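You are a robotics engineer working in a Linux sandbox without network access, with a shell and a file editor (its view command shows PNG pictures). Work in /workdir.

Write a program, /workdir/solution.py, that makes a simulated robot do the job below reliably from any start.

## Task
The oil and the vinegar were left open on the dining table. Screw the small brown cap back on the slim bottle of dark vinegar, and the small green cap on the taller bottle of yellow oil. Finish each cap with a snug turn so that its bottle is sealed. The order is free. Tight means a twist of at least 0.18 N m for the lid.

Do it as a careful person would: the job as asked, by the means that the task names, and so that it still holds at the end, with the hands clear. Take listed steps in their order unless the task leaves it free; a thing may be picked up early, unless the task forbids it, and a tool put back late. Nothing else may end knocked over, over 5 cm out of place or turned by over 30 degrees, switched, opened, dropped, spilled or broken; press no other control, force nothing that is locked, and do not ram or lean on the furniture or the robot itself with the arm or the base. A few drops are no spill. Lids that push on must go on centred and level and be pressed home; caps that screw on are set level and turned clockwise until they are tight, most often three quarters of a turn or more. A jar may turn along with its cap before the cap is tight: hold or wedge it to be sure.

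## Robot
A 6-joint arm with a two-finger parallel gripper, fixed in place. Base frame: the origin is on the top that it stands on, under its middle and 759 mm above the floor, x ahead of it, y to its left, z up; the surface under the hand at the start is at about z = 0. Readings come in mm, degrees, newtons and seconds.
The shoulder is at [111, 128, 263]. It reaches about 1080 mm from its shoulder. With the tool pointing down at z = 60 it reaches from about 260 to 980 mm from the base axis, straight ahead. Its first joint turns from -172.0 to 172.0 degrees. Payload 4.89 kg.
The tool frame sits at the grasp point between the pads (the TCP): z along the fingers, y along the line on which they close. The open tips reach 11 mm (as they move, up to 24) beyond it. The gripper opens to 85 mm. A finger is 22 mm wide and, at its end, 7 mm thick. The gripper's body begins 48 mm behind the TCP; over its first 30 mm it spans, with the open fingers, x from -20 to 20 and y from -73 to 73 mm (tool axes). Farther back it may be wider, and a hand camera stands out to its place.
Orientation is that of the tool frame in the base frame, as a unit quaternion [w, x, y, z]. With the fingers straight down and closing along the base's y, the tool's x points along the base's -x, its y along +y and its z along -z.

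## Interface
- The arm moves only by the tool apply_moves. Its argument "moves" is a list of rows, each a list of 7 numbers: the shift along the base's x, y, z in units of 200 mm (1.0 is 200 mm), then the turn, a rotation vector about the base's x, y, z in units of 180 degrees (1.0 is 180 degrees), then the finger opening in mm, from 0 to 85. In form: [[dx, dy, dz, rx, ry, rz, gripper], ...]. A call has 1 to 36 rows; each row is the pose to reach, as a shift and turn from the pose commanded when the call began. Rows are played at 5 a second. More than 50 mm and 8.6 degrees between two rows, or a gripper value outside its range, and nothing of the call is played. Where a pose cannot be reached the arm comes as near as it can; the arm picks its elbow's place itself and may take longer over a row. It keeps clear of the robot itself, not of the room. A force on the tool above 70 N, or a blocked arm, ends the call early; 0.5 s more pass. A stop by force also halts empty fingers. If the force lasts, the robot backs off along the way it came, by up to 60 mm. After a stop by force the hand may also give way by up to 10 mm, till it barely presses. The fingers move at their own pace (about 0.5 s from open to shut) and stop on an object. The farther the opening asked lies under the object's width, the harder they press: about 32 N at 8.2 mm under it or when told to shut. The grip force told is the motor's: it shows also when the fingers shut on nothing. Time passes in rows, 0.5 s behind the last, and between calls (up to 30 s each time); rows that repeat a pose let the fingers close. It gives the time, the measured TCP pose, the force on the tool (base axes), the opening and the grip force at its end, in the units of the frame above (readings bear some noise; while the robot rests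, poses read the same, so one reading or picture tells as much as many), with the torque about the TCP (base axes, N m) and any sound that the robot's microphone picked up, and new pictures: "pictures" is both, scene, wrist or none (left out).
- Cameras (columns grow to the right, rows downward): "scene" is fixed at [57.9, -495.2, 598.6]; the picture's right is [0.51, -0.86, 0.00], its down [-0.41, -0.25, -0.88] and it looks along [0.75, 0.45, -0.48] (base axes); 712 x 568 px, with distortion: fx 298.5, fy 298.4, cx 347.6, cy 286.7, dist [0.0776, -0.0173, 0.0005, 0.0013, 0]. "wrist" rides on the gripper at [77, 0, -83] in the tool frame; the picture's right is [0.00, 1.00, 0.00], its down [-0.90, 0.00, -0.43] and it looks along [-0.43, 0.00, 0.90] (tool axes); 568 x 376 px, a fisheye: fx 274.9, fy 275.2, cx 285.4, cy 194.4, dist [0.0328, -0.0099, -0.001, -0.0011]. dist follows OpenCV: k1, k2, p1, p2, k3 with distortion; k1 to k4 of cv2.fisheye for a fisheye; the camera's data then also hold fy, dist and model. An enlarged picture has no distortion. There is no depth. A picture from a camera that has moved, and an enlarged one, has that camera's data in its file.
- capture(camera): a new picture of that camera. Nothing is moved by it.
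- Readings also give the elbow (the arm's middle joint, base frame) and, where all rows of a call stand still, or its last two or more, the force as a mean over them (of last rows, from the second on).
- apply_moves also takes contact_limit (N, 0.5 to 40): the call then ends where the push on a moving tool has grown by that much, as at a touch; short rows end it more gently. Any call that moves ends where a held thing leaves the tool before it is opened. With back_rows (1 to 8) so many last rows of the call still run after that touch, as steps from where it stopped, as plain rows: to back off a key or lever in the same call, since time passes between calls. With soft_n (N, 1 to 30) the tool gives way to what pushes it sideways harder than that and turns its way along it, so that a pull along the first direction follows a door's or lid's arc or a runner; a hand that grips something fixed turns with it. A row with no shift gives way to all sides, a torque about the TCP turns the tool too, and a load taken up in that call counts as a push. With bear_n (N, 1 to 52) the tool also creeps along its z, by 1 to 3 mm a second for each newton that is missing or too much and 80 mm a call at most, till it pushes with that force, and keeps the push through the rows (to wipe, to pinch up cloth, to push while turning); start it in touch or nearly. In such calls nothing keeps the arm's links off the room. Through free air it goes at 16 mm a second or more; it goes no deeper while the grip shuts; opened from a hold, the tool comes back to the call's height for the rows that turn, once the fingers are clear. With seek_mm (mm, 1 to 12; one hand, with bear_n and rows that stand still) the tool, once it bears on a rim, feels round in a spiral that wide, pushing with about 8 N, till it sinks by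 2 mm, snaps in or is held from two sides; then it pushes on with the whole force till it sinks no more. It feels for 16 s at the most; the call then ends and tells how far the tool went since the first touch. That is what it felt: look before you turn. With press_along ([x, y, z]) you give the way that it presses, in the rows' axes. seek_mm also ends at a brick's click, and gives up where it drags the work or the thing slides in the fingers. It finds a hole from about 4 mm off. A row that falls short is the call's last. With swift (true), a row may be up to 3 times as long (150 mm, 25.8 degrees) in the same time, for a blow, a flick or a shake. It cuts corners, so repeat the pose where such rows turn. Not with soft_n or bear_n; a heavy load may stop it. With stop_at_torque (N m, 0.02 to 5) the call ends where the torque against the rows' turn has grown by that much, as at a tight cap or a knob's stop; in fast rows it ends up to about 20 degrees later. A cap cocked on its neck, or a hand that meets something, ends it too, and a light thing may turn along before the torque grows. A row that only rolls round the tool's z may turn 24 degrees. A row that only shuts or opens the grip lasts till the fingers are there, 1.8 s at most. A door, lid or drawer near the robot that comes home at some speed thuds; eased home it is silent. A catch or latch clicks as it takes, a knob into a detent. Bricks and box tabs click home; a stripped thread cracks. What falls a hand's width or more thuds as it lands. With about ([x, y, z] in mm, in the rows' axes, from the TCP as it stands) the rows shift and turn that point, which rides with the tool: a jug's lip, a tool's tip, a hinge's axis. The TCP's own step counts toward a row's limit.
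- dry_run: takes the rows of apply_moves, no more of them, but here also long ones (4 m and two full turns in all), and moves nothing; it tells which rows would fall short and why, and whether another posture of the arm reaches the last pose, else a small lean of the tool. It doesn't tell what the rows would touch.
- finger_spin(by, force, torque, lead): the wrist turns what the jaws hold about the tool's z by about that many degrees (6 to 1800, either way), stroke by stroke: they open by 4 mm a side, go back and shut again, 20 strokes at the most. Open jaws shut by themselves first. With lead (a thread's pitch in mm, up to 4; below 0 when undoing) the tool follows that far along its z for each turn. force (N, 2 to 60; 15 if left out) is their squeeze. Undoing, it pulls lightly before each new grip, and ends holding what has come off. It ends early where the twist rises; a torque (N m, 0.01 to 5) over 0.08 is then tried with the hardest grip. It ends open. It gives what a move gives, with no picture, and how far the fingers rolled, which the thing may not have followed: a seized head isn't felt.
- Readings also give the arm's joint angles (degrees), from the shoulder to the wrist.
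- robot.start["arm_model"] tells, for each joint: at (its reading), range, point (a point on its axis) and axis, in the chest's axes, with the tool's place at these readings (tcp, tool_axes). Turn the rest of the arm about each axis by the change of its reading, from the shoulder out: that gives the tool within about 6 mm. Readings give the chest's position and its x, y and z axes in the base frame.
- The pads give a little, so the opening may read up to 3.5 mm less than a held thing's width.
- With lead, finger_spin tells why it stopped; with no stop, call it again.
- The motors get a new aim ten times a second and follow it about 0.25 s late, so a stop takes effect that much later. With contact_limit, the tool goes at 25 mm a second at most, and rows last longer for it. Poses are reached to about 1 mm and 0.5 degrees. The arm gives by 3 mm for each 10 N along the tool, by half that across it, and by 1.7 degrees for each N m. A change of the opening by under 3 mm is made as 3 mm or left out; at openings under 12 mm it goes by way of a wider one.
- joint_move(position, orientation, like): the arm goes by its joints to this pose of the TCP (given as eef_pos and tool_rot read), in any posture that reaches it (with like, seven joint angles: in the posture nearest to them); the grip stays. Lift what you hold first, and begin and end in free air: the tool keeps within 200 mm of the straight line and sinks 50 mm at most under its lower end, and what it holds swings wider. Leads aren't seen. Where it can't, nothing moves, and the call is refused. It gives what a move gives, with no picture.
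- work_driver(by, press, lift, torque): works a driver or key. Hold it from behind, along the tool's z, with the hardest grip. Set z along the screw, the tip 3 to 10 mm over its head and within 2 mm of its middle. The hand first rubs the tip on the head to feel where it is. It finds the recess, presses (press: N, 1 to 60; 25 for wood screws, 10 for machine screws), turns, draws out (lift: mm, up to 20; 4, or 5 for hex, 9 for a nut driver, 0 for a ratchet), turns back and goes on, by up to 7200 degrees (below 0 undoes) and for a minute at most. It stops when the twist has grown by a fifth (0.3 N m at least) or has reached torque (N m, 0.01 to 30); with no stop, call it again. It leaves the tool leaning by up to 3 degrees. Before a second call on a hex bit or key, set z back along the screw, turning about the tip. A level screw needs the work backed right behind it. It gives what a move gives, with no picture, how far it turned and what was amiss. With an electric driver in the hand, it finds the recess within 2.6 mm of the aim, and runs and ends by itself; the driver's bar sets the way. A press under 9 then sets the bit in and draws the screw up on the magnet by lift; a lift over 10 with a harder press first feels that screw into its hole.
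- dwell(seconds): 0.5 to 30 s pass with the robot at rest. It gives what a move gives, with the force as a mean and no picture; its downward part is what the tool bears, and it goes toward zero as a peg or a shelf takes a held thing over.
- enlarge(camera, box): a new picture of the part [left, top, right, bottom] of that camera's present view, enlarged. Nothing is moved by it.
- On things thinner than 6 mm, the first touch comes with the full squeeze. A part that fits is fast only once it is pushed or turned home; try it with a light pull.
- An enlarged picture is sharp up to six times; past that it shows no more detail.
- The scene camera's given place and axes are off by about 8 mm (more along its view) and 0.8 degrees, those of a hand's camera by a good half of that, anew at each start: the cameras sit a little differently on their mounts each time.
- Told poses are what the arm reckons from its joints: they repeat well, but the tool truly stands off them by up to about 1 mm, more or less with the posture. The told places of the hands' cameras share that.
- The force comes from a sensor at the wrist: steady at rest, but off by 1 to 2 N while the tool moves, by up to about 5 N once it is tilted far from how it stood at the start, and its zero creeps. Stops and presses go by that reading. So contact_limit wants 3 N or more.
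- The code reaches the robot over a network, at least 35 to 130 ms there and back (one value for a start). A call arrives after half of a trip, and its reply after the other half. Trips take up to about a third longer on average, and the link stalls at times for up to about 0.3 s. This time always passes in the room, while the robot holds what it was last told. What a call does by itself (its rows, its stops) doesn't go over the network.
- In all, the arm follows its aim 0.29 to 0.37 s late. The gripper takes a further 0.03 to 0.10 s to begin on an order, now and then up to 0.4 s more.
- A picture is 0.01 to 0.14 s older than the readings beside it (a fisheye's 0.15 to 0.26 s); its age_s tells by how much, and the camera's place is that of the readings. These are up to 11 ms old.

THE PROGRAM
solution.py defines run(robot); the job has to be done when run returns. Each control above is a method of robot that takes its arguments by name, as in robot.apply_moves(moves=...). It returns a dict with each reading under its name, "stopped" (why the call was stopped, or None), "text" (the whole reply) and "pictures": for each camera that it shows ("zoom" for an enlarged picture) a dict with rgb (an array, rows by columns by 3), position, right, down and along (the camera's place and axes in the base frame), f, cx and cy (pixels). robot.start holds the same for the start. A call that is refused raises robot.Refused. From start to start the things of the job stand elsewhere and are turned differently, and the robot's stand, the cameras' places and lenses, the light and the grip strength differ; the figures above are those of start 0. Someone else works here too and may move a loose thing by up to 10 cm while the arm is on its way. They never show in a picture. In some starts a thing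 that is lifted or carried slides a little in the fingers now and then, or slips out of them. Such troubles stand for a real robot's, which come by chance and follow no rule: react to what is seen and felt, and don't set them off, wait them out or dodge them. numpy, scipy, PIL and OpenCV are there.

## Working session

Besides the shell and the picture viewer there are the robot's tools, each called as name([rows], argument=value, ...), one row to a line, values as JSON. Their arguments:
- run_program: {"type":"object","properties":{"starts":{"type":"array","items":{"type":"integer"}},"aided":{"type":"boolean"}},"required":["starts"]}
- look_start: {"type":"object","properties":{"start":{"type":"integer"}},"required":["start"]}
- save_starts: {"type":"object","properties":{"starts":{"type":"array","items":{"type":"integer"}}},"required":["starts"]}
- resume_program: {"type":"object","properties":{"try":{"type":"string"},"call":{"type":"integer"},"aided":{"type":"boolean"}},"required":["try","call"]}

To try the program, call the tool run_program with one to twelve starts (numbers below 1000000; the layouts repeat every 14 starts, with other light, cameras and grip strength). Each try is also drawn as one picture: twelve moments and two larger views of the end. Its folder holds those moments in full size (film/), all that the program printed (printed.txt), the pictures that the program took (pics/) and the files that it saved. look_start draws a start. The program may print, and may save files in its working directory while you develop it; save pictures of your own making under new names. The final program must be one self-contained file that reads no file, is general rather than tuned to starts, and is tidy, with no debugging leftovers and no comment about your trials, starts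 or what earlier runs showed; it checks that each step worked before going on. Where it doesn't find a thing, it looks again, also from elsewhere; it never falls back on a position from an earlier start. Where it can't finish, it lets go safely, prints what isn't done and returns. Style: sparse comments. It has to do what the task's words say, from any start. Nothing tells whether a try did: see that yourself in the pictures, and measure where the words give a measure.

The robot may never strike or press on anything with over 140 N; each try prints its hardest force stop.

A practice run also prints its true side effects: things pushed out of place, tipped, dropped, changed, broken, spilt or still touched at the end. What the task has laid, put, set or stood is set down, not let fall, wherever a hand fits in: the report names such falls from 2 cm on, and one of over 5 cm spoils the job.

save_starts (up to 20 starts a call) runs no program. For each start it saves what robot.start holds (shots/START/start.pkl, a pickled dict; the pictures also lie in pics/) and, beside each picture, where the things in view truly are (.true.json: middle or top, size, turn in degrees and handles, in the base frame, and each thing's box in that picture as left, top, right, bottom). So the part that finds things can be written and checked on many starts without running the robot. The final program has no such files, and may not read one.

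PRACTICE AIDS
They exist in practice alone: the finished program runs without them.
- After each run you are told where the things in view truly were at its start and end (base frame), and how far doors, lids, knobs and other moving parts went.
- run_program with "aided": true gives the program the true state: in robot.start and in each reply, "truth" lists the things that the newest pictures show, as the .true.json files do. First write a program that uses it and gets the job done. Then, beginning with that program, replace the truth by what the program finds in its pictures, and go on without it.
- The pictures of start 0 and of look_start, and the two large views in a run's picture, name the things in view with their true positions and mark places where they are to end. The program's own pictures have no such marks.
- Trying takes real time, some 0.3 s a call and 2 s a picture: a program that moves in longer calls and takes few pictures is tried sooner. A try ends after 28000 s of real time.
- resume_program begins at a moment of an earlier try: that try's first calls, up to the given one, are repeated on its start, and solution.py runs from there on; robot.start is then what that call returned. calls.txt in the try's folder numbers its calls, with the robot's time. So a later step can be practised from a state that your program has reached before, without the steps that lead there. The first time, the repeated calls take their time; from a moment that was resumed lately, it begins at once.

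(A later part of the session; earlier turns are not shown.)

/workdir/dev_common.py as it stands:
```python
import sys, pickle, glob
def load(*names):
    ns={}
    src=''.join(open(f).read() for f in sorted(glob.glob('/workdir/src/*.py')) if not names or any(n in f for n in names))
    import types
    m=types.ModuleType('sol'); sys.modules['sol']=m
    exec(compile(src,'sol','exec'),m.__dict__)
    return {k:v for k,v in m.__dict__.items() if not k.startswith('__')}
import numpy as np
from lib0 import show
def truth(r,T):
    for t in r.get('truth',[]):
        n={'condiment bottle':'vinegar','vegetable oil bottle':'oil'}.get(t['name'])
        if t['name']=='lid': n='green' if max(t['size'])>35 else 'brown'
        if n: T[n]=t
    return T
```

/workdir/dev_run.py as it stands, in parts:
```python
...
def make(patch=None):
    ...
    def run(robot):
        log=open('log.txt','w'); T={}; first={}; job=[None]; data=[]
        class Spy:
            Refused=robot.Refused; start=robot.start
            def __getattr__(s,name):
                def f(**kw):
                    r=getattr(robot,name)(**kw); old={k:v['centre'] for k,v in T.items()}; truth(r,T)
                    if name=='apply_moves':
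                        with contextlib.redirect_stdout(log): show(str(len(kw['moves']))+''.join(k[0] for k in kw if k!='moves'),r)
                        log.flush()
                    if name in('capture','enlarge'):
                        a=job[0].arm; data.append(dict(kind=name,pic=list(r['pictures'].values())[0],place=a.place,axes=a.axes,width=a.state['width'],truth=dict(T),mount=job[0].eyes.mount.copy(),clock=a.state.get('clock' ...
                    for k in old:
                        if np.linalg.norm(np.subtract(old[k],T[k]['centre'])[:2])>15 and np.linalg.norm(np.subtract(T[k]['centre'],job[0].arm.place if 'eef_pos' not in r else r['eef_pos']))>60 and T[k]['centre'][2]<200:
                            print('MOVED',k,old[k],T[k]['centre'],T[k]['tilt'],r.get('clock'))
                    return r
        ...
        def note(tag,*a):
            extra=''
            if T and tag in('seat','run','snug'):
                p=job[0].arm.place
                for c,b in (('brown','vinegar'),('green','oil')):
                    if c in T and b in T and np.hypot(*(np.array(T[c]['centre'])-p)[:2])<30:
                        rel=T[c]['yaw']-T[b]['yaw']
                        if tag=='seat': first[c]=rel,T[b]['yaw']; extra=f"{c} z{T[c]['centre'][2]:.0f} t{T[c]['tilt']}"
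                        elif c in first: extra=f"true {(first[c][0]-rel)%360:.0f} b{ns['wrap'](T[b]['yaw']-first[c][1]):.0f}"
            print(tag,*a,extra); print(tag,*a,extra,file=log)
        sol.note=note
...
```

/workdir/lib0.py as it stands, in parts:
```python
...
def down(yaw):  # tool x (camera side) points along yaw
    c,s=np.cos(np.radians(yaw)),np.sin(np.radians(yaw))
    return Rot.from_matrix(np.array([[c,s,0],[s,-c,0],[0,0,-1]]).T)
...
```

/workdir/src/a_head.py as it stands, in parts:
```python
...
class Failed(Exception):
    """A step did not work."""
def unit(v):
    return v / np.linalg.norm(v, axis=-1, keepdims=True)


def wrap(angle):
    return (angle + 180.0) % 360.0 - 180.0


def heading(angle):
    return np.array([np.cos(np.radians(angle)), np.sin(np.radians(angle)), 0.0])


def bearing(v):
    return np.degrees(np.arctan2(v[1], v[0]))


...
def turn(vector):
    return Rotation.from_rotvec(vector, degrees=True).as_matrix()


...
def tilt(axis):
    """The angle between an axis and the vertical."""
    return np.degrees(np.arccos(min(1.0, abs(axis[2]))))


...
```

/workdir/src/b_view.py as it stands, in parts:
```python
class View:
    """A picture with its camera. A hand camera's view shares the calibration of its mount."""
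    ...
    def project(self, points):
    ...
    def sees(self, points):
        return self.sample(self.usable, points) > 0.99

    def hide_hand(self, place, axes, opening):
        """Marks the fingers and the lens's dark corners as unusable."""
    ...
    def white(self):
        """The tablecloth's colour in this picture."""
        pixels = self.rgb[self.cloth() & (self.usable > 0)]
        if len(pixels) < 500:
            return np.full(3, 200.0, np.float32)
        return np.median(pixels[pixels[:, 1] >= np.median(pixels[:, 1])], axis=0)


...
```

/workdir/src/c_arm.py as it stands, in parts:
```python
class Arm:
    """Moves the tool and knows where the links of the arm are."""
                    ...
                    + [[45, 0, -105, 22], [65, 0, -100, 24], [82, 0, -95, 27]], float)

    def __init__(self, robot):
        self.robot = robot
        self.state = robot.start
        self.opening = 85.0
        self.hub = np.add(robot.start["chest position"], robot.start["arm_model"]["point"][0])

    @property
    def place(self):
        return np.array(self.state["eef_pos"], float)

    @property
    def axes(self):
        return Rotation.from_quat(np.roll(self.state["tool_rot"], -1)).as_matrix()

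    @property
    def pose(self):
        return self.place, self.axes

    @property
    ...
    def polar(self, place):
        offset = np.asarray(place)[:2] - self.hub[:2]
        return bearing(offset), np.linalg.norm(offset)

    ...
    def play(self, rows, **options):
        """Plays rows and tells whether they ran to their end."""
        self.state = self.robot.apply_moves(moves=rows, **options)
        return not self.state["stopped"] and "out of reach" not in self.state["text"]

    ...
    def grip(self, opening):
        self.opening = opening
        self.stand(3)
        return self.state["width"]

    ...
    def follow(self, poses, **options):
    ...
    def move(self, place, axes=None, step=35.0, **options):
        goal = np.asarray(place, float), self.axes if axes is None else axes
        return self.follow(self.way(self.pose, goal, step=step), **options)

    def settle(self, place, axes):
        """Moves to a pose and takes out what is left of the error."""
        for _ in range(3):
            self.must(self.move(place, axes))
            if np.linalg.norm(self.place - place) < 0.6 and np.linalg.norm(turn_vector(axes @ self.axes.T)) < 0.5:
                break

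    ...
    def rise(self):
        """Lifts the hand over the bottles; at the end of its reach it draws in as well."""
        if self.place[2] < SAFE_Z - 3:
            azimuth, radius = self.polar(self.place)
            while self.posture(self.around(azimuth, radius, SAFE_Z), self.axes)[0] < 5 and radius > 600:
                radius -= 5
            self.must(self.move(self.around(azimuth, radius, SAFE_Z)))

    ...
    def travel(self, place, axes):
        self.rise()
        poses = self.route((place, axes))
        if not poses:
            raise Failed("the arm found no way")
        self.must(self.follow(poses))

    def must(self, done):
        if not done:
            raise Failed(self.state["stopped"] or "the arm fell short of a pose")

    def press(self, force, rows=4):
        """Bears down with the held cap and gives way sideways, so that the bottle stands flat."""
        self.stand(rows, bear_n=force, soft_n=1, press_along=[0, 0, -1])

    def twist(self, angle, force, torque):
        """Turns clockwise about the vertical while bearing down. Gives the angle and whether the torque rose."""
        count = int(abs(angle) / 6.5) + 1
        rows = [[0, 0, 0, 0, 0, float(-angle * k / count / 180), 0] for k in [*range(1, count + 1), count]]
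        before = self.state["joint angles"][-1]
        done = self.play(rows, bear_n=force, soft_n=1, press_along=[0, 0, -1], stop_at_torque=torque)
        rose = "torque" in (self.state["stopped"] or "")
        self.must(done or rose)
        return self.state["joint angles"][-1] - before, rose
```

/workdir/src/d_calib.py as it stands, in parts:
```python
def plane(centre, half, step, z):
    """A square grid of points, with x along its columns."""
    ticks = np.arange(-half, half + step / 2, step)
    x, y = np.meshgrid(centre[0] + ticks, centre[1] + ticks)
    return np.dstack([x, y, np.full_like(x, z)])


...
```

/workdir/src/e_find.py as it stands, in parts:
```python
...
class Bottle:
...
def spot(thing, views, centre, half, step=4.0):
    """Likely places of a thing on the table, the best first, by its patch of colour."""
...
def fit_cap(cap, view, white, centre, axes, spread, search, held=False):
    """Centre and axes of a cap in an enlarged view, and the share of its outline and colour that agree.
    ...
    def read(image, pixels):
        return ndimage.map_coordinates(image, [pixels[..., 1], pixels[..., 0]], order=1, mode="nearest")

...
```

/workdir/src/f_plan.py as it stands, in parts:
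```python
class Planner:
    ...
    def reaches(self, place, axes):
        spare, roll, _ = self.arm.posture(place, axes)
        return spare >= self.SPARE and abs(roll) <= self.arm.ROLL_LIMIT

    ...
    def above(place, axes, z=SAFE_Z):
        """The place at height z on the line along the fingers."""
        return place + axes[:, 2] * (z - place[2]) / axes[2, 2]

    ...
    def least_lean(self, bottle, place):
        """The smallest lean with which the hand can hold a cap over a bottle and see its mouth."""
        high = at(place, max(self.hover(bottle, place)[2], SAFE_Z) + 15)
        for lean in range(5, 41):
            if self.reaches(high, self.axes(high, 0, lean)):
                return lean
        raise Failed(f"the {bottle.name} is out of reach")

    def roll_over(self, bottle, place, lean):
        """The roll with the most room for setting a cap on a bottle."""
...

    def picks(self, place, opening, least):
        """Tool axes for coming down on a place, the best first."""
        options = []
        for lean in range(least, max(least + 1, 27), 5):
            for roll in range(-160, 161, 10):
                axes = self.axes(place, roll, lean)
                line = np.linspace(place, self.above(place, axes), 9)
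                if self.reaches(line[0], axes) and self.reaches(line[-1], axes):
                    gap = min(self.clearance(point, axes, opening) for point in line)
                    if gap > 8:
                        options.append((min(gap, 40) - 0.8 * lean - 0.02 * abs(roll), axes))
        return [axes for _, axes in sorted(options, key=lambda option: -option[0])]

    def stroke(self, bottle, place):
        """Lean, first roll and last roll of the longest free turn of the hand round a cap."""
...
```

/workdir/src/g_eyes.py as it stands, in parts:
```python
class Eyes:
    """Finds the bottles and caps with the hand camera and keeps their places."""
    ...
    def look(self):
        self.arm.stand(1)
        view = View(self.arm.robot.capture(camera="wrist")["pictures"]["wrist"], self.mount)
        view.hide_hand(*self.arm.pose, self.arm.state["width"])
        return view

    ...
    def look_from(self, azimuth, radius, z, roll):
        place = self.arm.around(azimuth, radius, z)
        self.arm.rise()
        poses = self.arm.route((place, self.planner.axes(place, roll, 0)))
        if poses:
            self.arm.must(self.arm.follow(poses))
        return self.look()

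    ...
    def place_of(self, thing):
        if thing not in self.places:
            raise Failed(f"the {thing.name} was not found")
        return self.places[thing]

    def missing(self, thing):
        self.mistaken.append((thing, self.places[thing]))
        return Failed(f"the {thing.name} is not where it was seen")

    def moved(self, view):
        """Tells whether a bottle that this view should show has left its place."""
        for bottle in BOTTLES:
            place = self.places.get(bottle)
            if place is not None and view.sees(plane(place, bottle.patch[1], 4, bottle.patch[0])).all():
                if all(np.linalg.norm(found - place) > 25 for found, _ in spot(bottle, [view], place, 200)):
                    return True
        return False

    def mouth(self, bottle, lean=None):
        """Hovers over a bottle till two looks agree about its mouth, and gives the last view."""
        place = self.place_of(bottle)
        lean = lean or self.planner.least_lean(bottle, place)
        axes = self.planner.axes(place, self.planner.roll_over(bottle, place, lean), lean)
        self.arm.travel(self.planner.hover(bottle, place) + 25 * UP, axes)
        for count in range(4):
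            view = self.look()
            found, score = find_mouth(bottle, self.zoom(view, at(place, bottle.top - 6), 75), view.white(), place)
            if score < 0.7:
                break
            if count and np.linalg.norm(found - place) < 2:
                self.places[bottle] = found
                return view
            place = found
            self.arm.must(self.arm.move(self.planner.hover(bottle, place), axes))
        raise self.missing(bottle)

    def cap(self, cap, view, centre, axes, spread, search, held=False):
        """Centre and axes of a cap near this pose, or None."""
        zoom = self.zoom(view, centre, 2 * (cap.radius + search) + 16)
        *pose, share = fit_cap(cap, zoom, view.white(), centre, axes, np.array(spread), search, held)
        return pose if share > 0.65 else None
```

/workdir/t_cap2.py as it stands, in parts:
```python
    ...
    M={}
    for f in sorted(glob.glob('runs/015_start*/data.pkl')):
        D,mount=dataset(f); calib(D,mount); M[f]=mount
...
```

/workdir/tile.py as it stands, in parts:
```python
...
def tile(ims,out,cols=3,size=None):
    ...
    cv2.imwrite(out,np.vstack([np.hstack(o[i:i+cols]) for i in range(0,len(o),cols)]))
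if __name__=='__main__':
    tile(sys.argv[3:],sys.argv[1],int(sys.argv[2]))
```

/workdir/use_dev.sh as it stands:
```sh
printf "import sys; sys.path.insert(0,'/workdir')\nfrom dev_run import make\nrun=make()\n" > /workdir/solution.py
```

```bash
cd /workdir && cp -r src src_old1 && python - <<'EOF'
import re
p='src/c_arm.py'; s=open(p).read()
old=s[s.index('    def twist(self'):]
new='''    def twist(self, angle, force, torque):
        """Turns clockwise about the vertical while bearing down. Gives the angle and whether the torque rose."""
        count = int(abs(angle) / 6.5) + 1
        rows = [[0, 0, 0, 0, 0, float(-angle * k / count / 180), 0] for k in [*range(1, count + 1), count]]
        before = bearing(self.axes[:, 1])
        done = self.play(rows, bear_n=force, soft_n=1, press_along=[0, 0, -1], stop_at_torque=float(torque))
        rose = "torque" in (self.state["stopped"] or "")
        self.must(done or rose)
        return wrap(before - bearing(self.axes[:, 1])), rose
'''
s=s.replace(old,new)
s=s.replace('''    @property
    def force(self):
        return np.array(self.state.get("mean force", self.state["ft_force"]), float)
''','''    @property
    def torque(self):
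        """The torque against a clockwise turn, as the sensor reads it."""
        return self.state["moment"][2]
''')
open(p,'w').write(s)

p='src/g_eyes.py'; s=open(p).read()
old=s[s.index('    def moved(self'):s.index('    def mouth(self')]
new='''    def moved(self, view):
        """Tells whether a bottle has left its place under this view, or has come to stand there."""
        for bottle, place in ((b, self.places[b]) for b in BOTTLES if b in self.places):
            height, radius = bottle.patch
            found = spot(bottle, [view], view.place, 400)

            def plain(point):
                return tilt(unit(at(point, height) - view.place)) < 40 and view.sees(plane(point, radius, 4, height)).all()

            if all(np.linalg.norm(point - place) > 25 for point, _ in found):
                if plain(place) or any(score > 0.45 and plain(point) for point, score in found):
                    return True
        return False

    def hover(self, bottle, lean=None):
        """Brings the hand over the place where a bottle was seen, and gives its axes."""
        place = self.place_of(bottle)
        lean = lean or self.planner.least_lean(bottle, place)
        axes = self.planner.axes(place, self.planner.roll_over(bottle, place, lean), lean)
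        self.arm.travel(self.planner.hover(bottle, place) + 25 * UP, axes)
        return axes

'''
s=s.replace(old,new)
old=s[s.index('    def mouth(self'):s.index('        for count in range(4):')]
new='''    def mouth(self, bottle, lean):
        """Hovers over a bottle till two looks agree about its mouth, and gives the last view."""
        place, axes = self.place_of(bottle), self.hover(bottle, lean)
'''
s=s.replace(old,new)
old=s[s.index('    def cap(self'):]
new='''    def cap(self, cap, view, centre, axes, spread, search, held=False):
        """Centre and axes of a cap near this pose, or None."""
        zoom = self.zoom(view, centre, 2 * (cap.radius + search) + 16)
        *pose, share = fit_cap(cap, zoom, view.white(), centre, axes, np.array(spread), search, held)
        note('fit', round(share, 2))
        return pose if share > 0.65 else None

    def capped(self, bottle):
        """Tells whether a bottle under the hand has its cap on, and notes its place."""
        centre = at(self.place_of(bottle), bottle.top - 4)
        found = self.cap(bottle.cap, self.look(), centre, np.eye(3), (9, 9, 1, 0.01, 0.01), 16)
        note('capped', found and (found[0] - centre).round(1))
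        if found:
            self.places[bottle] = found[0][:2]
        return bool(found)
'''
s=s.replace(old,new)
open(p,'w').write(s)
EOF
cat > src/h_job.py <<'EOF'


class Job:
    SINK = 11.5  # how far a cap drops over the neck before its thread starts
    LEAD = 4.0 / 360
    RUNNING, SNUG = 0.1, 0.27  # torques in N m
    PECKS = [np.zeros(3)] + [radius * heading(start + angle) for radius, start, step in ((1.4, 0, 60), (2.6, 15, 30))
                             for angle in range(0, 360, step)]

    def __init__(self, robot):
        self.arm = Arm(robot)
        self.eyes = Eyes(self.arm)
        self.planner = self.eyes.planner
        self.held = None  # centre and axes of the carried cap in the tool frame
        self.source = None  # where it was picked up
        self.turned = {}  # for each bottle that has its cap on, how far that was turned
        self.free = 0.0  # the turn that is left in this stroke
        self.idle_torque = 0.0

    def run(self):
        undone = list(BOTTLES)
        for _ in range(2):
            undone = [bottle for bottle in undone if not self.close(bottle)]
        for bottle in undone:
            print(f"Not done: the {bottle.cap.name} is not tight on the {bottle.name}.")
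        if not undone:
            print("Both bottles are sealed.")

    def close(self, bottle):
        for attempt in range(5):
            if self.tries(self.attempt, bottle, attempt > 0):
                return True
            self.tries(self.back_off, bottle)
        if self.held:
            self.tries(self.put_back, bottle)
        return False

    def tries(self, step, *arguments):
        try:
            step(*arguments)
            return True
        except (Failed, self.arm.robot.Refused) as problem:
            print(f"Trouble: {problem}.")
            return False

    def attempt(self, bottle, again):
        if again or bottle not in self.eyes.places:
            self.survey()
        if bottle in self.turned:
            self.eyes.hover(bottle)
            if not self.eyes.capped(bottle):
                del self.turned[bottle]
                self.survey()
        if bottle not in self.turned:
            if not self.held:
                self.pick(bottle)
            self.seat(bottle)
        self.screw(bottle)
        self.arm.must(self.arm.move(self.arm.place + 35 * UP))
        if not self.eyes.capped(bottle):
            raise Failed(f"the {bottle.cap.name} is not seen on its bottle")
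        self.arm.rise()

    def back_off(self, bottle):
        """Gets clear after a failed step; a carried cap stays in the hand."""
        arm = self.arm
        if arm.state["width"] < 15:
            self.held = None
        if not self.held:
            if bottle in self.turned and not arm.opening:
                self.release(bottle)
            arm.grip(max(arm.opening, 2 * bottle.cap.radius + 12))
        if arm.place[2] < 200:
            arm.move(self.planner.above(*arm.pose))
        elif arm.place[2] < SAFE_Z:
            arm.move(arm.place + 35 * UP)

    def survey(self):
        self.eyes.survey([*BOTTLES, *(bottle.cap for bottle in BOTTLES if bottle not in self.turned)])

    def come_over(self, place, options):
        """Goes to the first of these tool axes with which the hand can come down on a place."""
        for axes in options[:40:2]:
            route = self.arm.route((self.planner.above(place, axes), axes), [(place, axes)])
            if route:
                self.arm.must(self.arm.follow(route))
                return axes
        raise Failed("there is no way down to the table")

    def pick(self, bottle):
        arm, eyes, planner, cap = self.arm, self.eyes, self.planner, bottle.cap
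        place = at(eyes.place_of(cap), HOLD)
        azimuth, radius = arm.polar(place)
        arm.opening = 2 * cap.radius + 22
        overview = eyes.look_from(azimuth, np.clip(radius - 60, 400, 780), 430, 0)
        axes = self.come_over(place, planner.picks(place, arm.opening, planner.least_lean(bottle, eyes.place_of(bottle))))
        if eyes.moved(overview) or eyes.moved(eyes.look()):
            raise Failed("a bottle has been moved")
        arm.must(arm.move(planner.above(place, axes, 140), axes))
        level = turn((bearing(axes[:, 1]) - 90) * UP)
        found = eyes.cap(cap, eyes.look(), at(place, cap.height / 2), level, (9, 9, 0.01, 0.01, 0.01), 16)
        if not found:
            raise eyes.missing(cap)
        place = at(found[0], HOLD)
        arm.settle(planner.above(place, axes, 55), axes)
        arm.must(arm.move(place, axes, step=5, contact_limit=5))
        if not self.grips(cap):
            arm.grip(2 * cap.radius + 22)
            raise Failed(f"the {cap.name} was not gripped")
        note('grip', arm.state["gripper_force"], round(tilt(axes[:, 2])))
        self.held = (found[0] - arm.place) @ arm.axes, arm.axes.T @ level
        self.source = place
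        arm.must(arm.move(planner.above(place, axes)))

    def grips(self, cap):
        return abs(self.arm.grip(0) - 2 * cap.radius + 1) < 2.5

    def put_back(self, bottle):
        """Sets the carried cap down where it was found."""
        arm, planner = self.arm, self.planner
        arm.rise()
        lean = round(tilt(arm.axes[:, 2]))
        axes = self.come_over(self.source, planner.picks(self.source, 60, lean, lean))
        arm.must(arm.move(planner.above(self.source, axes, 50), axes))
        arm.move(at(self.source, 18), axes, step=4, contact_limit=4)
        arm.grip(2 * bottle.cap.radius + 22)
        self.held = None
        arm.must(arm.move(planner.above(*arm.pose)))

    def see_held(self, cap, view):
        """Measures the cap in the hand, and gives the middle of its lower edge and its axis."""
        arm = self.arm
        found = self.eyes.cap(cap, view, arm.place + arm.axes @ self.held[0], arm.axes @ self.held[1],
                              (1.5, 1, 5, 0.01, 3), 8, True)
        if not found or arm.state["width"] < 15:
            raise Failed(f"the {cap.name} is not seen in the hand")
        centre, frame = found
        self.held = (centre - arm.place) @ arm.axes, arm.axes.T @ frame
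        return centre - frame[:, 2] * cap.height / 2, frame[:, 2]

    def seat(self, bottle):
        """Sets the carried cap level over the neck, feeling round the mouth if it lands on the rim."""
        arm, eyes, cap = self.arm, self.eyes, bottle.cap
        edge, axis = self.see_held(cap, eyes.mouth(bottle, tilt(arm.axes[:, 2])))
        mouth = at(eyes.places[bottle], bottle.top)
        for share in (1.0, 0.5, 0.0):
            righting = turn(share * np.degrees(np.cross(axis, UP)) * (tilt(axis) > 2))
            axes, offset = righting @ arm.axes, righting @ (arm.place - edge)
            if self.planner.reaches(mouth + offset + 15 * UP, axes):
                break
        note('held', self.held[0].round(1), round(tilt(axis), 1), share)
        rim = mouth + offset
        arm.must(arm.move(rim + 15 * UP, axes))
        for count, step in enumerate(self.PECKS):
            arm.settle(rim + step + 4 * UP, axes)
            if arm.move(rim + step - (self.SINK + 12) * UP, axes, step=4, contact_limit=3):
                raise eyes.missing(bottle)
            if rim[2] - arm.place[2] > 3:
                arm.press(8)
            if rim[2] - arm.place[2] > 7:
                edge, axis = self.see_held(cap, eyes.look())
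                note('seat', count, (rim - arm.place).round(1), (mouth - edge).round(1), round(tilt(axis), 1))
                if bottle.top - edge[2] > 7:
                    eyes.places[bottle] = edge[:2]
                    arm.grip(2 * cap.radius + 12)
                    self.held = None
                    self.turned[bottle] = 0.0
                    return
                rim = mouth + arm.place - edge
            arm.must(arm.move(at(arm.place, rim[2] + 4)))
        arm.must(arm.move(arm.place + 20 * UP))
        self.put_back(bottle)
        raise Failed(f"the {cap.name} does not go over the neck")

    def release(self, bottle):
        self.arm.press(2, 8)
        self.arm.grip(2 * bottle.cap.radius + 12)

    def regrip(self, bottle, sense):
        """Takes the cap on a bottle anew, with the wrist wound back."""
        arm = self.arm
        if not arm.opening:
            self.release(bottle)
        place = at(self.eyes.places[bottle], bottle.top + 14.5 - self.LEAD * np.clip(self.turned[bottle], 0, 270))
        lean, *ends = self.planner.stroke(bottle, place)
        first, last = ends[::sense]
        arm.settle(place, self.planner.axes(place, first, lean))
        self.idle_torque = arm.torque
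        if not self.grips(bottle.cap):
            raise Failed(f"the {bottle.cap.name} was not gripped on its bottle")
        self.free = last - first

    def wind(self, bottle, angle, force, torque):
        """Turns the cap by up to this angle while its bottle is held down, and tells whether the torque rose."""
        arm, sense = self.arm, int(np.sign(angle))
        while sense * angle > 1:
            if not arm.opening == 0 or sense * self.free < 20:
                self.regrip(bottle, sense)
            arm.press(force, 6)
            step = sense * min(abs(angle), abs(self.free), 110)
            slack = np.clip(sense * (self.idle_torque - arm.torque), 0, 0.1)
            z = arm.place[2]
            done, rose = arm.twist(step, force, torque + slack)
            self.turned[bottle] += done
            self.free -= done
            angle -= step
            if rose:
                note('rose', torque, round(slack, 2), round(self.turned[bottle]), round(arm.place[2] - bottle.top, 1))
                return True
        return False

    def screw(self, bottle):
        """Runs the cap down and gives it a snug turn. A cap that binds early is backed off and started anew."""
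        for force in (24, 24, 27, 20, 27):
            if not self.wind(bottle, 540, 16, self.RUNNING):
                raise Failed(f"the {bottle.cap.name} turns without getting tight")
            if self.turned[bottle] < 150:
                self.wind(bottle, -self.turned[bottle] - 30, 6, self.SNUG)
                self.turned[bottle] = 0.0
                self.release(bottle)
            elif self.wind(bottle, 22, force, self.SNUG):
                self.release(bottle)
                note('done')
                return
        raise Failed(f"the {bottle.cap.name} does not get tight")


def run(robot):
    Job(robot).run()
EOF
python - <<'EOF'
p='/workdir/src/f_plan.py'; s=open(p).read()
s=s.replace('''    def picks(self, place, opening, least):
        """Tool axes for coming down on a place, the best first."""
        options = []
        for lean in range(least, max(least + 1, 27), 5):''','''    def picks(self, place, opening, least, most=26):
        """Tool axes for coming down on a place with a lean in this range, the best first."""
        options = []
        for lean in range(least, max(least, most) + 1, 5):''')
open(p,'w').write(s)
p='/workdir/dev_run.py'; s=open(p).read()
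s=s.replace("if T and tag in('seat','run','snug'):","if T and tag in('seat','rose','done','held'):")
s=s.replace("""                        if tag=='seat': first""","""                        if tag=='held': extra=f"true {((np.array(T[c]['centre'])-p)@job[0].arm.axes).round(1)} t{T[c]['tilt']}"
                        elif tag=='seat': first""")
s=s.replace("            print(tag,*a,extra); print(tag,*a,extra,file=log)","            print(tag,*a,extra,file=log); print(tag,*a,extra,file=notes); notes.flush()")
s=s.replace("log=open('log.txt','w');","log=open('log.txt','w'); notes=open('notes.txt','w'); sol.print=lambda *a:(print(*a),print(*a,file=log),print(*a,file=notes));")
s=s.replace("print('MOVED'","sol.print('MOVED'")
open(p,'w').write(s)
EOF
cat > res.sh <<'EOF'
#!/bin/bash
# notes of the last run batch (or of batch $1)
n=${1:-$(ls /workdir/runs | tail -1 | cut -d_ -f1)}
for d in /workdir/runs/${n}_*; do echo "== $(basename $d): $(cat $d/notes.txt | sed 's/  */ /g' | tr '\n' '|' | cut -c1-${2:-1200})"; done
EOF
sh use_dev.sh; python -c "
import sys; sys.path.insert(0,'.')
from dev_run import make; make()"
```

```text
(no output)
```

run_program(starts=[22,29,32,33], aided=true)

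```text
start 22: the program ran to its end; ended at 190 s after 139 calls; force stops 0; side effects: none; picture: runs/021_start22/film.png
truly, at the start (base frame, mm): condiment bottle middle [701.0, -189.0, 117.0], turned -151.0 degrees; vegetable oil bottle middle [929.0, -53.0, 137.0], turned 93.0 degrees
truly, at the end (base frame, mm): condiment bottle middle [701.0, -189.0, 117.0], turned -151.0 degrees; vegetable oil bottle middle [928.0, -53.0, 137.0], turned 92.0 degrees; lid middle [928.0, -53.0, 268.0], turned -67.0 degrees; monday evening lid middle [846.0, 146.0, 19.0], turned to -0.0 degrees (shut 0.0, open 85.0); medicine saucer middle [980.0, 150.0, 9.0], turned 180.0 degrees; tuesday evening lid middle [814.0, 146.0, 19.0], turned to -0.0 degrees (shut 0.0, open 85.0); wednesday evening lid middle [782.0, 146.0, 19.0], turned to -0.0 degrees (shut 0.0, open 85.0); monday morning lid middle [846.0, 193.0, 19.0], turned to -0.0 degrees (shut 0.0, open 85.0); thursday evening lid middle [750.0, 146.0, 19.0], turned to -0.0 degrees (shut 0.0, open 85.0); tuesday morning lid middle [814.0, 193.0, 19.0], turned to -0.0 degrees (shut 0.0, open 85.0); wednesday morning lid middle [782.0, 193.0, 19.0], turned to -0.0 degrees (shut 0.0, open 85.0); friday evening lid middle [718.0, 146.0, 19.0], turned to -0.0 degrees (shut 0.0, open 85.0); weekly pill box middle [750.0, 170.0, 9.0], turned 180.0 degrees; thursday morning lid middle [750.0, 193.0, 19.0], turned to -0.0 degrees (shut 0.0, open 85.0); saturday evening lid middle [686.0, 146.0, 19.0], turned to -0.0 degrees (shut 0.0, open 85.0)
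truly, parts that move: saturday evening lid turns from 0 (shut) to 85 (open) degrees: -0 at the start, -0 to -0 on the way, -0 at the end; friday evening lid turns from 0 (shut) to 85 (open) degrees: -0 at the start, -0 to -0 on the way, -0 at the end; sunday evening lid turns from 0 (shut) to 85 (open) degrees: -0 at the start, -0 to -0 on the way, -0 at the end; thursday evening lid turns from 0 (shut) to 85 (open) degrees: -0 at the start, -0 to -0 on the way, -0 at the end; wednesday evening lid turns from 0 (shut) to 85 (open) degrees: -0 at the start, -0 to -0 on the way, -0 at the end; tuesday evening lid turns from 0 (shut) to 85 (open) degrees: -0 at the start, -0 to -0 on the way, -0 at the end; monday evening lid turns from 0 (shut) to 85 (open) degrees: -0 at the start, -0 to -0 on the way, -0 at the end; saturday morning lid turns from 0 (shut) to 85 (open) degrees: -0 at the start, -0 to -0 on the way, -0 at the end
Both bottles are sealed.

start 29: the program ran to its end; ended at 831 s after 783 calls; force stops 0; side effects: vinegar bottle/cap is still touched; picture: runs/021_start29/film.png
truly, at the start (base frame, mm): condiment bottle middle [337.0, 744.0, 117.0], turned 153.0 degrees; vegetable oil bottle middle [-19.0, 764.0, 137.0], turned 128.0 degrees; pomegranate middle [-160.0, 400.0, 44.0], turned -70.0 degrees; persimmon middle [-228.0, 439.0, 31.0], turned -90.0 degrees; feijoa middle [-160.0, 478.0, 21.0], turned 180.0 degrees; persimmon middle [-93.0, 439.0, 30.0], turned -41.0 degrees; fruit platter middle [-160.0, 400.0, 12.0], turned -90.0 degrees; feijoa middle [-228.0, 361.0, 21.0], turned -60.0 degrees; persimmon middle [-160.0, 320.0, 29.0], turned 82.0 degrees; feijoa middle [-92.0, 361.0, 21.0], turned 60.0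 degrees
truly, at the end (base frame, mm): condiment bottle middle [338.0, 745.0, 117.0], turned 152.0 degrees; vegetable oil bottle middle [-19.0, 764.0, 137.0], turned 128.0 degrees; lid middle [-22.0, 746.0, 373.0], turned -100.0 degrees; lid middle [70.0, 620.0, 9.0], turned -90.0 degrees; sunday evening lid middle [-246.0, 754.0, 19.0], turned to -0.0 degrees (shut 0.0, open 85.0); saturday evening lid middle [-246.0, 786.0, 19.0], turned to -0.0 degrees (shut 0.0, open 85.0); friday evening lid middle [-246.0, 818.0, 19.0], turned to -0.0 degrees (shut 0.0, open 85.0); thursday evening lid middle [-246.0, 850.0, 19.0], turned to -0.0 degrees (shut 0.0, open 85.0); wednesday evening lid middle [-246.0, 882.0, 19.0], turned to -0.0 degrees (shut 0.0, open 85.0); tuesday evening lid middle [-246.0, 914.0, 19.0], turned to -0.0 degrees (shut 0.0, open 85.0); sunday morning lid middle [-293.0, 754.0, 19.0], turned to -0.0 degrees (shut 0.0, open 85.0); saturday morning lid middle [-293.0, 786.0, 19.0], turned to -0.0 degrees (shut 0.0, open 85.0); friday morning lid middle [-293.0, 818.0, 19.0], turned to -0.0 degrees (shut 0.0, open 85.0); weekly pill box middle [-270.0, 850.0, 9.0], turned -90.0 degrees; thursday morning lid middle [-293.0, 850.0, 19.0], turned to -0.0 degrees (shut 0.0, open 85.0); monday evening lid middle [-246.0, 946.0, 19.0], turned to -0.0 degrees (shut 0.0, open 85.0)
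truly, parts that move: sunday evening lid turns from 0 (shut) to 85 (open) degrees: -0 at the start, -0 to -0 on the way, -0 at the end; sunday morning lid turns from 0 (shut) to 85 (open) degrees: -0 at the start, -0 to -0 on the way, -0 at the end; saturday evening lid turns from 0 (shut) to 85 (open) degrees: -0 at the start, -0 to -0 on the way, -0 at the end; saturday morning lid turns from 0 (shut) to 85 (open) degrees: -0 at the start, -0 to -0 on the way, -0 at the end; friday evening lid turns from 0 (shut) to 85 (open) degrees: -0 at the start, -0 to -0 on the way, -0 at the end; friday morning lid turns from 0 (shut) to 85 (open) degrees: -0 at the start, -0 to -0 on the way, -0 at the end; thursday evening lid turns from 0 (shut) to 85 (open) degrees: -0 at the start, -0 to -0 on the way, -0 at the end; thursday morning lid turns from 0 (shut) to 85 (open) degrees: -0 at the start, -0 to -0 on the way, -0 at the end
Trouble: the brown cap is not seen in the hand.
Trouble: the brown cap is not seen in the hand.
Trouble: the brown cap is not seen in the hand.
Trouble: the brown cap is not seen in the hand.
Trouble: the brown cap is not seen in the hand.
Trouble: there is no way down to the table.
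Trouble: the green cap is not seen in the hand.
Trouble: the green cap is not seen in the hand.
Trouble: the green cap is not seen in the hand.
Trouble: the green cap is not seen in the hand.
Trouble: the green cap is not seen in the hand.
Trouble: there is no way down to the table.
Trouble: the brown cap is not seen in the hand.
Trouble: the brown cap is not seen in the hand.
Trouble: the brown cap is not seen in the hand.
Trouble: the brown cap is not seen in the hand.
Trouble: the brown cap is not seen in the hand.
Trouble: there is no way down to the table.
Trouble: the green cap is not seen in the hand.
Trouble: the green cap is not seen in the hand.
Trouble: the green cap is not seen in the hand.
Trouble: the green cap is not seen in the hand.
Trouble: the green cap is not seen in the hand.
Trouble: there is no way down to the table.
Not done: the brown cap is not tight on the vinegar bottle.
Not done: the green cap is not tight on the oil bottle.

start 32: the program ran to its end; ended at 198 s after 147 calls; force stops 0; side effects: none; picture: runs/021_start32/film.png
truly, at the start (base frame, mm): condiment bottle middle [587.0, -205.0, 117.0], turned 7.0 degrees; vegetable oil bottle middle [821.0, -450.0, 137.0], turned 174.0 degrees; lid middle [530.0, -134.0, 9.0], turned 135.0 degrees
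truly, at the end (base frame, mm): condiment bottle middle [588.0, -206.0, 117.0], turned 11.0 degrees; vegetable oil bottle middle [820.0, -451.0, 137.0], turned 172.0 degrees; lid middle [820.0, -451.0, 268.0], turned -129.0 degrees; lid middle [588.0, -206.0, 228.0], turned -113.0 degrees
truly, parts that move: sunday evening lid turns from 0 (shut) to 85 (open) degrees: -0 at the start, -0 to -0 on the way, -0 at the end; saturday evening lid turns from 0 (shut) to 85 (open) degrees: -0 at the start, -0 to -0 on the way, -0 at the end; friday evening lid turns from 0 (shut) to 85 (open) degrees: -0 at the start, -0 to -0 on the way, -0 at the end; thursday evening lid turns from 0 (shut) to 85 (open) degrees: -0 at the start, -0 to -0 on the way, -0 at the end; wednesday evening lid turns from 0 (shut) to 85 (open) degrees: -0 at the start, -0 to -0 on the way, -0 at the end; sunday morning lid turns from 0 (shut) to 85 (open) degrees: -0 at the start, -0 to -0 on the way, -0 at the end; saturday morning lid turns from 0 (shut) to 85 (open) degrees: -0 at the start, -0 to -0 on the way, -0 at the end; tuesday evening lid turns from 0 (shut) to 85 (open) degrees: -0 at the start, -0 to -0 on the way, -0 at the end
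Both bottles are sealed.

start 33: the program ran to its end; ended at 209 s after 147 calls; force stops 0; side effects: none; picture: runs/021_start33/film.png
truly, at the start (base frame, mm): condiment bottle middle [309.0, -551.0, 117.0], turned 96.0 degrees; vegetable oil bottle middle [268.0, -861.0, 137.0], turned -79.0 degrees
truly, at the end (base frame, mm): condiment bottle middle [310.0, -550.0, 117.0], turned 79.0 degrees; vegetable oil bottle middle [269.0, -860.0, 137.0], turned -72.0 degrees; lid middle [269.0, -860.0, 268.0], turned -171.0 degrees; lid middle [310.0, -550.0, 228.0], turned 179.0 degrees
truly, parts that move: sunday evening lid turns from 0 (shut) to 85 (open) degrees: -0 at the start, -0 to -0 on the way, -0 at the end; saturday evening lid turns from 0 (shut) to 85 (open) degrees: -0 at the start, -0 to -0 on the way, -0 at the end; friday evening lid turns from 0 (shut) to 85 (open) degrees: -0 at the start, -0 to -0 on the way, -0 at the end; thursday evening lid turns from 0 (shut) to 85 (open) degrees: -0 at the start, -0 to -0 on the way, -0 at the end; sunday morning lid turns from 0 (shut) to 85 (open) degrees: -0 at the start, -0 to -0 on the way, -0 at the end; wednesday evening lid turns from 0 (shut) to 85 (open) degrees: -0 at the start, -0 to -0 on the way, -0 at the end; saturday morning lid turns from 0 (shut) to 85 (open) degrees: -0 at the start, -0 to -0 on the way, -0 at the end; friday morning lid turns from 0 (shut) to 85 (open) degrees: -0 at the start, -0 to -0 on the way, -0 at the end
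Both bottles are sealed.
```

```bash
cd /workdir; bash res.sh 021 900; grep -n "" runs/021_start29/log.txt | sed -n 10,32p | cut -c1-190
```

```text
== 021_start22: fit 0.97 |grip 22.9 10 |fit 1.0 |held [ 3.8 1.1 18.2] 2.8 1.0 true [ 3.2 0.6 17. ] t3|fit 0.98 |seat 0 [-0.1 -0.2 12.2] [-0.6 0.4 12.9] 1.1 brown z231 t0|rose 0.1 0.04 253 12.1 true 253 b1|rose 0.27 0.06 272 11.1 true 268 b0|done true 268 b0|fit 0.94 |capped [1.8 1. 1. ] |fit 0.96 |grip 22.5 6 |fit 0.96 |held [ 1.4 1.2 19.5] 0.3 1.0 true [ 0.7 0.2 18.5] t0|fit 1.0 |seat 0 [-0.4 0.1 12.3] [-0.6 0.3 12.6] 1.0 green z271 t0|rose 0.1 0.02 250 12.0 true 250 b1|rose 0.27 0.01 267 10.7 true 261 b-1|done true 261 b-1|fit 0.92 |capped [-4. -0.5 1.5] |Both bottles are sealed.|
== 021_start29: fit 0.98 |grip 33.8 25 |fit 0.84 |held [ 7.9 0.6 16.7] 3.5 1.0 true [ 7.9 -0.6 16.3] t2|fit 0.56 |Trouble: the brown cap is not seen in the hand.|fit 0.52 |Trouble: the brown cap is not seen in the hand.|fit 0.22 |Trouble: the brown cap is not seen in the hand.|fit 0.3 |Trouble: the brown cap is not seen in the hand.|fit 0.2 |Trouble: the brown cap is not seen in the hand.|Trouble: there is no way down to the table.|fit 0.33 |Trouble: the green cap is not seen in the hand.|fit 0.38 |Trouble: the green cap is not seen in the hand.|fit 0.29 |Trouble: the green cap is not seen in the hand.|fit 0.29 |Trouble: the green cap is not seen in the hand.|fit 0.14 |Trouble: the green cap is not seen in the hand.|Trouble: there is no way down to the table.|fit 0.16 |Trouble: the brown cap is not seen in the hand.|fit 0.14 |Trouble: the brown cap is not seen in the hand.|fit 0.14 |Trouble: the brown c
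== 021_start32: fit 0.93 |grip 22.7 5 |fit 0.96 |held [ 1. 1.2 18. ] 0.1 1.0 true [ 1.6 0.1 17.1] t1|fit 0.98 |seat 0 [-0.5 0.1 15.3] [-0.6 0.6 12.3] 0.5 brown z231 t0|rose 0.1 0.03 252 12.4 true 252 b2|rose 0.27 0.0 263 12.0 true 263 b4|done true 263 b4|fit 0.96 |capped [2.2 0.2 1.3] |fit 0.94 |grip 22.4 14 |fit 0.9 |held [ 5.1 1.3 17.5] 3.6 1.0 true [ 4.4 0.4 18.2] t1|fit 0.77 |seat 3 [ 0.6 -1.4 10.8] [ 2.1 -1.7 10.2] 2.7 green z272 t4|rose 0.1 0.0 258 12.3 true 255 b-3|rose 0.27 0.04 268 12.0 true 265 b-3|done true 266 b-2|fit 0.82 |capped [-0.5 0.9 1.3] |Both bottles are sealed.|
== 021_start33: fit 0.93 |grip 25.5 5 |fit 1.0 |held [ 1.3 1. 19. ] 0.6 1.0 true [ 1.4 -0.3 18.6] t0|fit 1.0 |seat 0 [-0.2 -0.1 11.8] [-0.4 0.3 12.3] 0.1 brown z231 t0|rose 0.1 0.05 266 11.4 true 255 b-11|rose 0.1 0.03 288 11.0 true 270 b-17|rose 0.27 0.0 290 10.7 true 271 b-17|done true 271 b-17|fit 0.97 |capped [1.5 0.1 1.7] |fit 0.96 |grip 25.7 18 |fit 0.9 |held [ 5.5 0.5 18. ] 3.2 1.0 true [ 4.5 0.1 18.3] t0|fit 0.81 |seat 2 [-0.4 -1.2 11.6] [-1.2 -1.4 11.8] 2.6 green z271 t0|rose 0.1 0.01 248 12.1 true 253 b5|rose 0.27 0.0 256 12.0 true 263 b7|done true 263 b7|fit 0.89 |capped [-1. 1.9 0.2] |Both bottles are sealed.|
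10:1      t=26.5 p=200.2,767.3,429.8 yaw=-110.2 tl=0.2 F=-0.56,0.03,-0.09 M=-0.01,-0.1,0.01 w=54.0  
11:6      t=28.7 p=197.7,737,335.1 yaw=-99.0 tl=25.0 F=0.5,0.5,-0.3 M=0,0.07,0.03 w=54.0  
12:1      t=29.8 p=197.8,737.1,334.9 yaw=-99.0 tl=25.0 F=0.38,0.55,-0.36 M=-0.04,0.05,0.01 w=54.0  
13:8      t=32.4 p=211.5,825.9,139.7 yaw=-99.0 tl=25.0 F=0,0.8,-0.2 M=-0.05,-0.01,-0.01 w=54.0  
14:1      t=33.3 p=211.5,825.7,139.8 yaw=-99.0 tl=25.0 F=-0.09,0.56,-0.1 M=-0.02,-0.02,-0.03 w=54.0  
15:fit 0.98 
16:4      t=35.2 p=217.6,867.6,54.9 yaw=-99.0 tl=25.0 F=-0.5,0.2,0.3 M=0,-0.07,-0.05 w=54.0  
17:8c     t=37.5 p=219,880.3,27.5 yaw=-99.0 tl=25.0 F=0.3,0.3,0.1 M=0,0.03,0 w=54.0  
18:3      t=39.1 p=219,880.3,27.6 yaw=-99.0 tl=25.0 F=0.1,0.38,0.36 M=-0.03,0.05,0 w=31.6  
19:grip 33.8 25 
20:11     t=42.0 p=196.9,738.1,335 yaw=-99.0 tl=25.0 F=0.3,1.2,-1 M=-0.05,0.05,-0.02 w=31.6 lid [198.0, 739.0, 316.0] y-90.0 t0 
21:5      t=43.8 p=332.8,742.6,335.7 yaw=-119.9 tl=24.8 F=0.1,0.8,-0.4 M=-0.06,0.01,-0.02 w=31.2 cond [337.0, 744.0, 117.0] y153.0 t0 | lid [333.0, 742.0, 317.0] y-113.0 t2 
22:1      t=44.8 p=332.6,742.6,335.7 yaw=-119.7 tl=24.8 F=0.09,0.74,-0.45 M=-0.05,0.01,-0.01 w=31.2 cond [337.0, 744.0, 117.0] y153.0 t0 | lid [333.0, 742.0, 317.0] y-113.0 t2 
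23:2      t=46.2 p=336.7,744.5,310.2 yaw=-120.1 tl=25.3 F=0.4,0.2,0 M=0.02,0.06,0.01 w=31.2 cond [337.0, 744.0, 117.0] y153.0 t0 | lid [337.0, 744.0, 292.0] y-114.0 t2 
24:1      t=47.1 p=336.6,744.5,310.1 yaw=-120.1 tl=25.3 F=0.29,0.23,0.03 M=0.02,0.05,0 w=31.2 cond [337.0, 744.0, 117.0] y153.0 t0 | lid [337.0, 744.0, 292.0] y-114.0 t2 
25:fit 0.84 
26:held [ 7.9  0.6 16.7] 3.5 1.0 true [ 7.9 -0.6 16.3] t2
27:2      t=48.9 p=337,743.5,276 yaw=-120.0 tl=28.6 F=0.6,0.5,0.1 M=-0.04,0.08,0.01 w=31.2 cond [337.0, 744.0, 117.0] y153.0 t0 | lid [338.0, 744.0, 258.0] y-114.0 t1 
28:2      t=50.0 p=336.3,744.4,264 yaw=-120.1 tl=28.5 F=0.6,0.5,-0.7 M=0.03,0.05,0.01 w=31.2 cond [337.0, 744.0, 117.0] y153.0 t0 | lid [337.0, 745.0, 245.0] y-114.0 t1 
29:2      t=51.2 p=336.3,744.4,264.7 yaw=-119.7 tl=29.0 F=0.3,0.8,-0.4 M=-0.02,0.02,-0.04 w=31.2 cond [337.0, 744.0, 117.0] y153.0 t0 | lid [337.0, 745.0, 246.0] y-114.0 t2 
30:2      t=52.3 p=337,743.4,264.7 yaw=-120.1 tl=28.8 F=0.7,0.5,-0.7 M=0.02,0.07,0 w=31.2 cond [337.0, 744.0, 117.0] y153.0 t0 | lid [338.0, 744.0, 246.0] y-114.0 t2 
31:8c     t=53.5 p=336.9,743.4,260.5 yaw=-120.1 tl=28.8 F=0.5,0.5,0.9 M=-0.01,0.03,-0.01 w=31.2 cond [337.0, 744.0, 117.0] y153.0 t0 | lid [338.0, 744.0, 242.0] y-114.0 t2 stopped in row 3: 
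32:2      t=54.7 p=336.8,743.6,264.9 yaw=-120.1 tl=28.8 F=0.4,1,-0.9 M=-0.02,0.02,-0.07 w=31.2 cond [337.0, 744.0, 117.0] y153.0 t0 | lid [338.0, 744.0, 246.0] y-114.0 t2 
```

```bash
cd /workdir && sed -n 33,62p runs/021_start29/log.txt | cut -c1-170 | grep -v "^2 " ; cat > t_held.py <<'EOF'
import sys; from dev_common import *; from tile import tile; import cv2
globals().update(load())
def held_items(run):
    D=pickle.load(open(run+'/data.pkl','rb')); out=[]
    for i,d in enumerate(D):
        if d['kind']=='capture': full=d
        elif d['width']<40:
            v=View(d['pic'],d['mount'])
            for n,cap in(('brown',BROWN),('green',GREEN)):
                t=d['truth'].get(n)
                if t and np.linalg.norm(np.array(t['centre'])-d['place'])<35:
                    px=v.project(np.array(t['centre'],float))
                    if np.abs(px-284).max()<90:
                        fv=View(full['pic'],d['mount']); fv.hide_hand(full['place'],full['axes'],full['width'])
                        out.append((d,v,fv.white(),cap,t))
    return out
if __name__=='__main__':
    ims=[]
    for d,v,w,cap,t in held_items(sys.argv[1])[:int(sys.argv[2])]:
        im=np.ascontiguousarray(d['pic']['rgb'][...,::-1]); loc=(np.array(t['centre'])-d['place'])@d['axes']
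        cv2.putText(im,f"{loc.round(0)} t{t['tilt']} z{d['place'][2]:.0f}",(10,30),0,0.9,(0,0,255),2); ims.append(im)
    tile(ims,'v/a.png',4,(300,300))
EOF
python t_held.py runs/021_start29 8
```

```text
8c     t=59.3 p=338.2,744.7,260.6 yaw=-120.2 tl=28.8 F=0.5,0.3,0.5 M=0.06,0.04,0.01 w=31.2 cond [337.0, 744.0, 117.0] y153.0 t0 | lid [339.0, 745.0, 242.0] y-114.0 t1 sto
8c     t=65.0 p=336.8,745,260.9 yaw=-120.3 tl=28.8 F=0.3,0.4,0.1 M=0.02,0,-0.01 w=31.2 cond [337.0, 744.0, 117.0] y153.0 t0 | lid [338.0, 746.0, 242.0] y-114.0 t1 stopped
9c     t=70.9 p=335.2,745.1,260.9 yaw=-120.0 tl=28.7 F=0.7,0.9,1 M=-0.07,0.05,-0.02 w=31.2 cond [337.0, 744.0, 117.0] y153.0 t0 | lid [336.0, 746.0, 242.0] y-114.0 t1 sto
8c     t=76.1 p=335.3,743.6,249.2 yaw=-120.0 tl=29.0 F=0.9,0.8,0.5 M=-0.01,0.04,-0.01 w=31.2 cond [336.0, 744.0, 117.0] y153.0 t0 | lid [336.0, 744.0, 231.0] y-114.0 t0 s
4bsp   t=77.7 p=335.6,743.9,249.2 yaw=-120.0 tl=29.0 F=1.09,0.64,7.1 M=-0.14,0.19,0.02 w=31.2 cond [337.0, 745.0, 117.0] y153.0 t0 | lid [336.0, 745.0, 231.0] y-114.0 t0 
1      t=78.6 p=335.6,744,249.2 yaw=-120.0 tl=29.0 F=1.15,0.73,9.04 M=-0.15,0.22,0.03 w=31.2 cond [337.0, 745.0, 117.0] y152.0 t0 | lid [336.0, 745.0, 231.0] y-114.0 t0 
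fit 0.56 
Trouble: the brown cap is not seen in the hand.
3      t=80.2 p=334.8,743.7,279.6 yaw=-120.0 tl=29.0 F=0.9,0.8,-1 M=0,0.07,-0.02 w=31.2 cond [338.0, 746.0, 117.0] y152.0 t0 | lid [336.0, 744.0, 261.0] y-114.0 t0 
3      t=81.6 p=334.9,743.6,335.4 yaw=-120.0 tl=29.0 F=0.4,0.3,-1.2 M=0.08,-0.01,-0.03 w=31.2 cond [338.0, 745.0, 117.0] y152.0 t0 | lid [336.0, 744.0, 317.0] y-114.0 t0 
13     t=85.0 p=60.2,560,469.4 yaw=-103.6 tl=0.1 F=0.2,0.2,0.2 M=-0.02,0.02,-0.01 w=31.2 lid [59.0, 553.0, 453.0] y-97.0 t29 
1      t=85.9 p=60.5,560.2,469.4 yaw=-103.6 tl=0.1 F=0.07,0.26,0.01 M=-0.04,-0.03,-0.03 w=31.2 lid [59.0, 553.0, 453.0] y-97.0 t29 
14     t=89.6 p=154.8,673.3,439.8 yaw=-9.5 tl=0.4 F=0.1,-0.4,0.1 M=0.07,0,-0.02 w=31.2 lid [163.0, 672.0, 423.0] y-3.0 t29 
1      t=90.6 p=154.8,673.3,439.8 yaw=-9.6 tl=0.4 F=0.06,-0.31,0.15 M=0.03,-0.01,-0.01 w=31.2 lid [163.0, 672.0, 423.0] y-3.0 t29 
14     t=94.3 p=60.2,780.4,430.1 yaw=-99.8 tl=0.1 F=0.3,-0.1,0 M=0.05,0.02,-0.01 w=31.2 lid [59.0, 773.0, 413.0] y-93.0 t29 
1      t=95.3 p=60.3,780.3,430.3 yaw=-99.8 tl=0.1 F=0.18,-0.02,-0.09 M=0.05,-0.04,-0.01 w=31.2 lid [60.0, 773.0, 414.0] y-93.0 t29 
```

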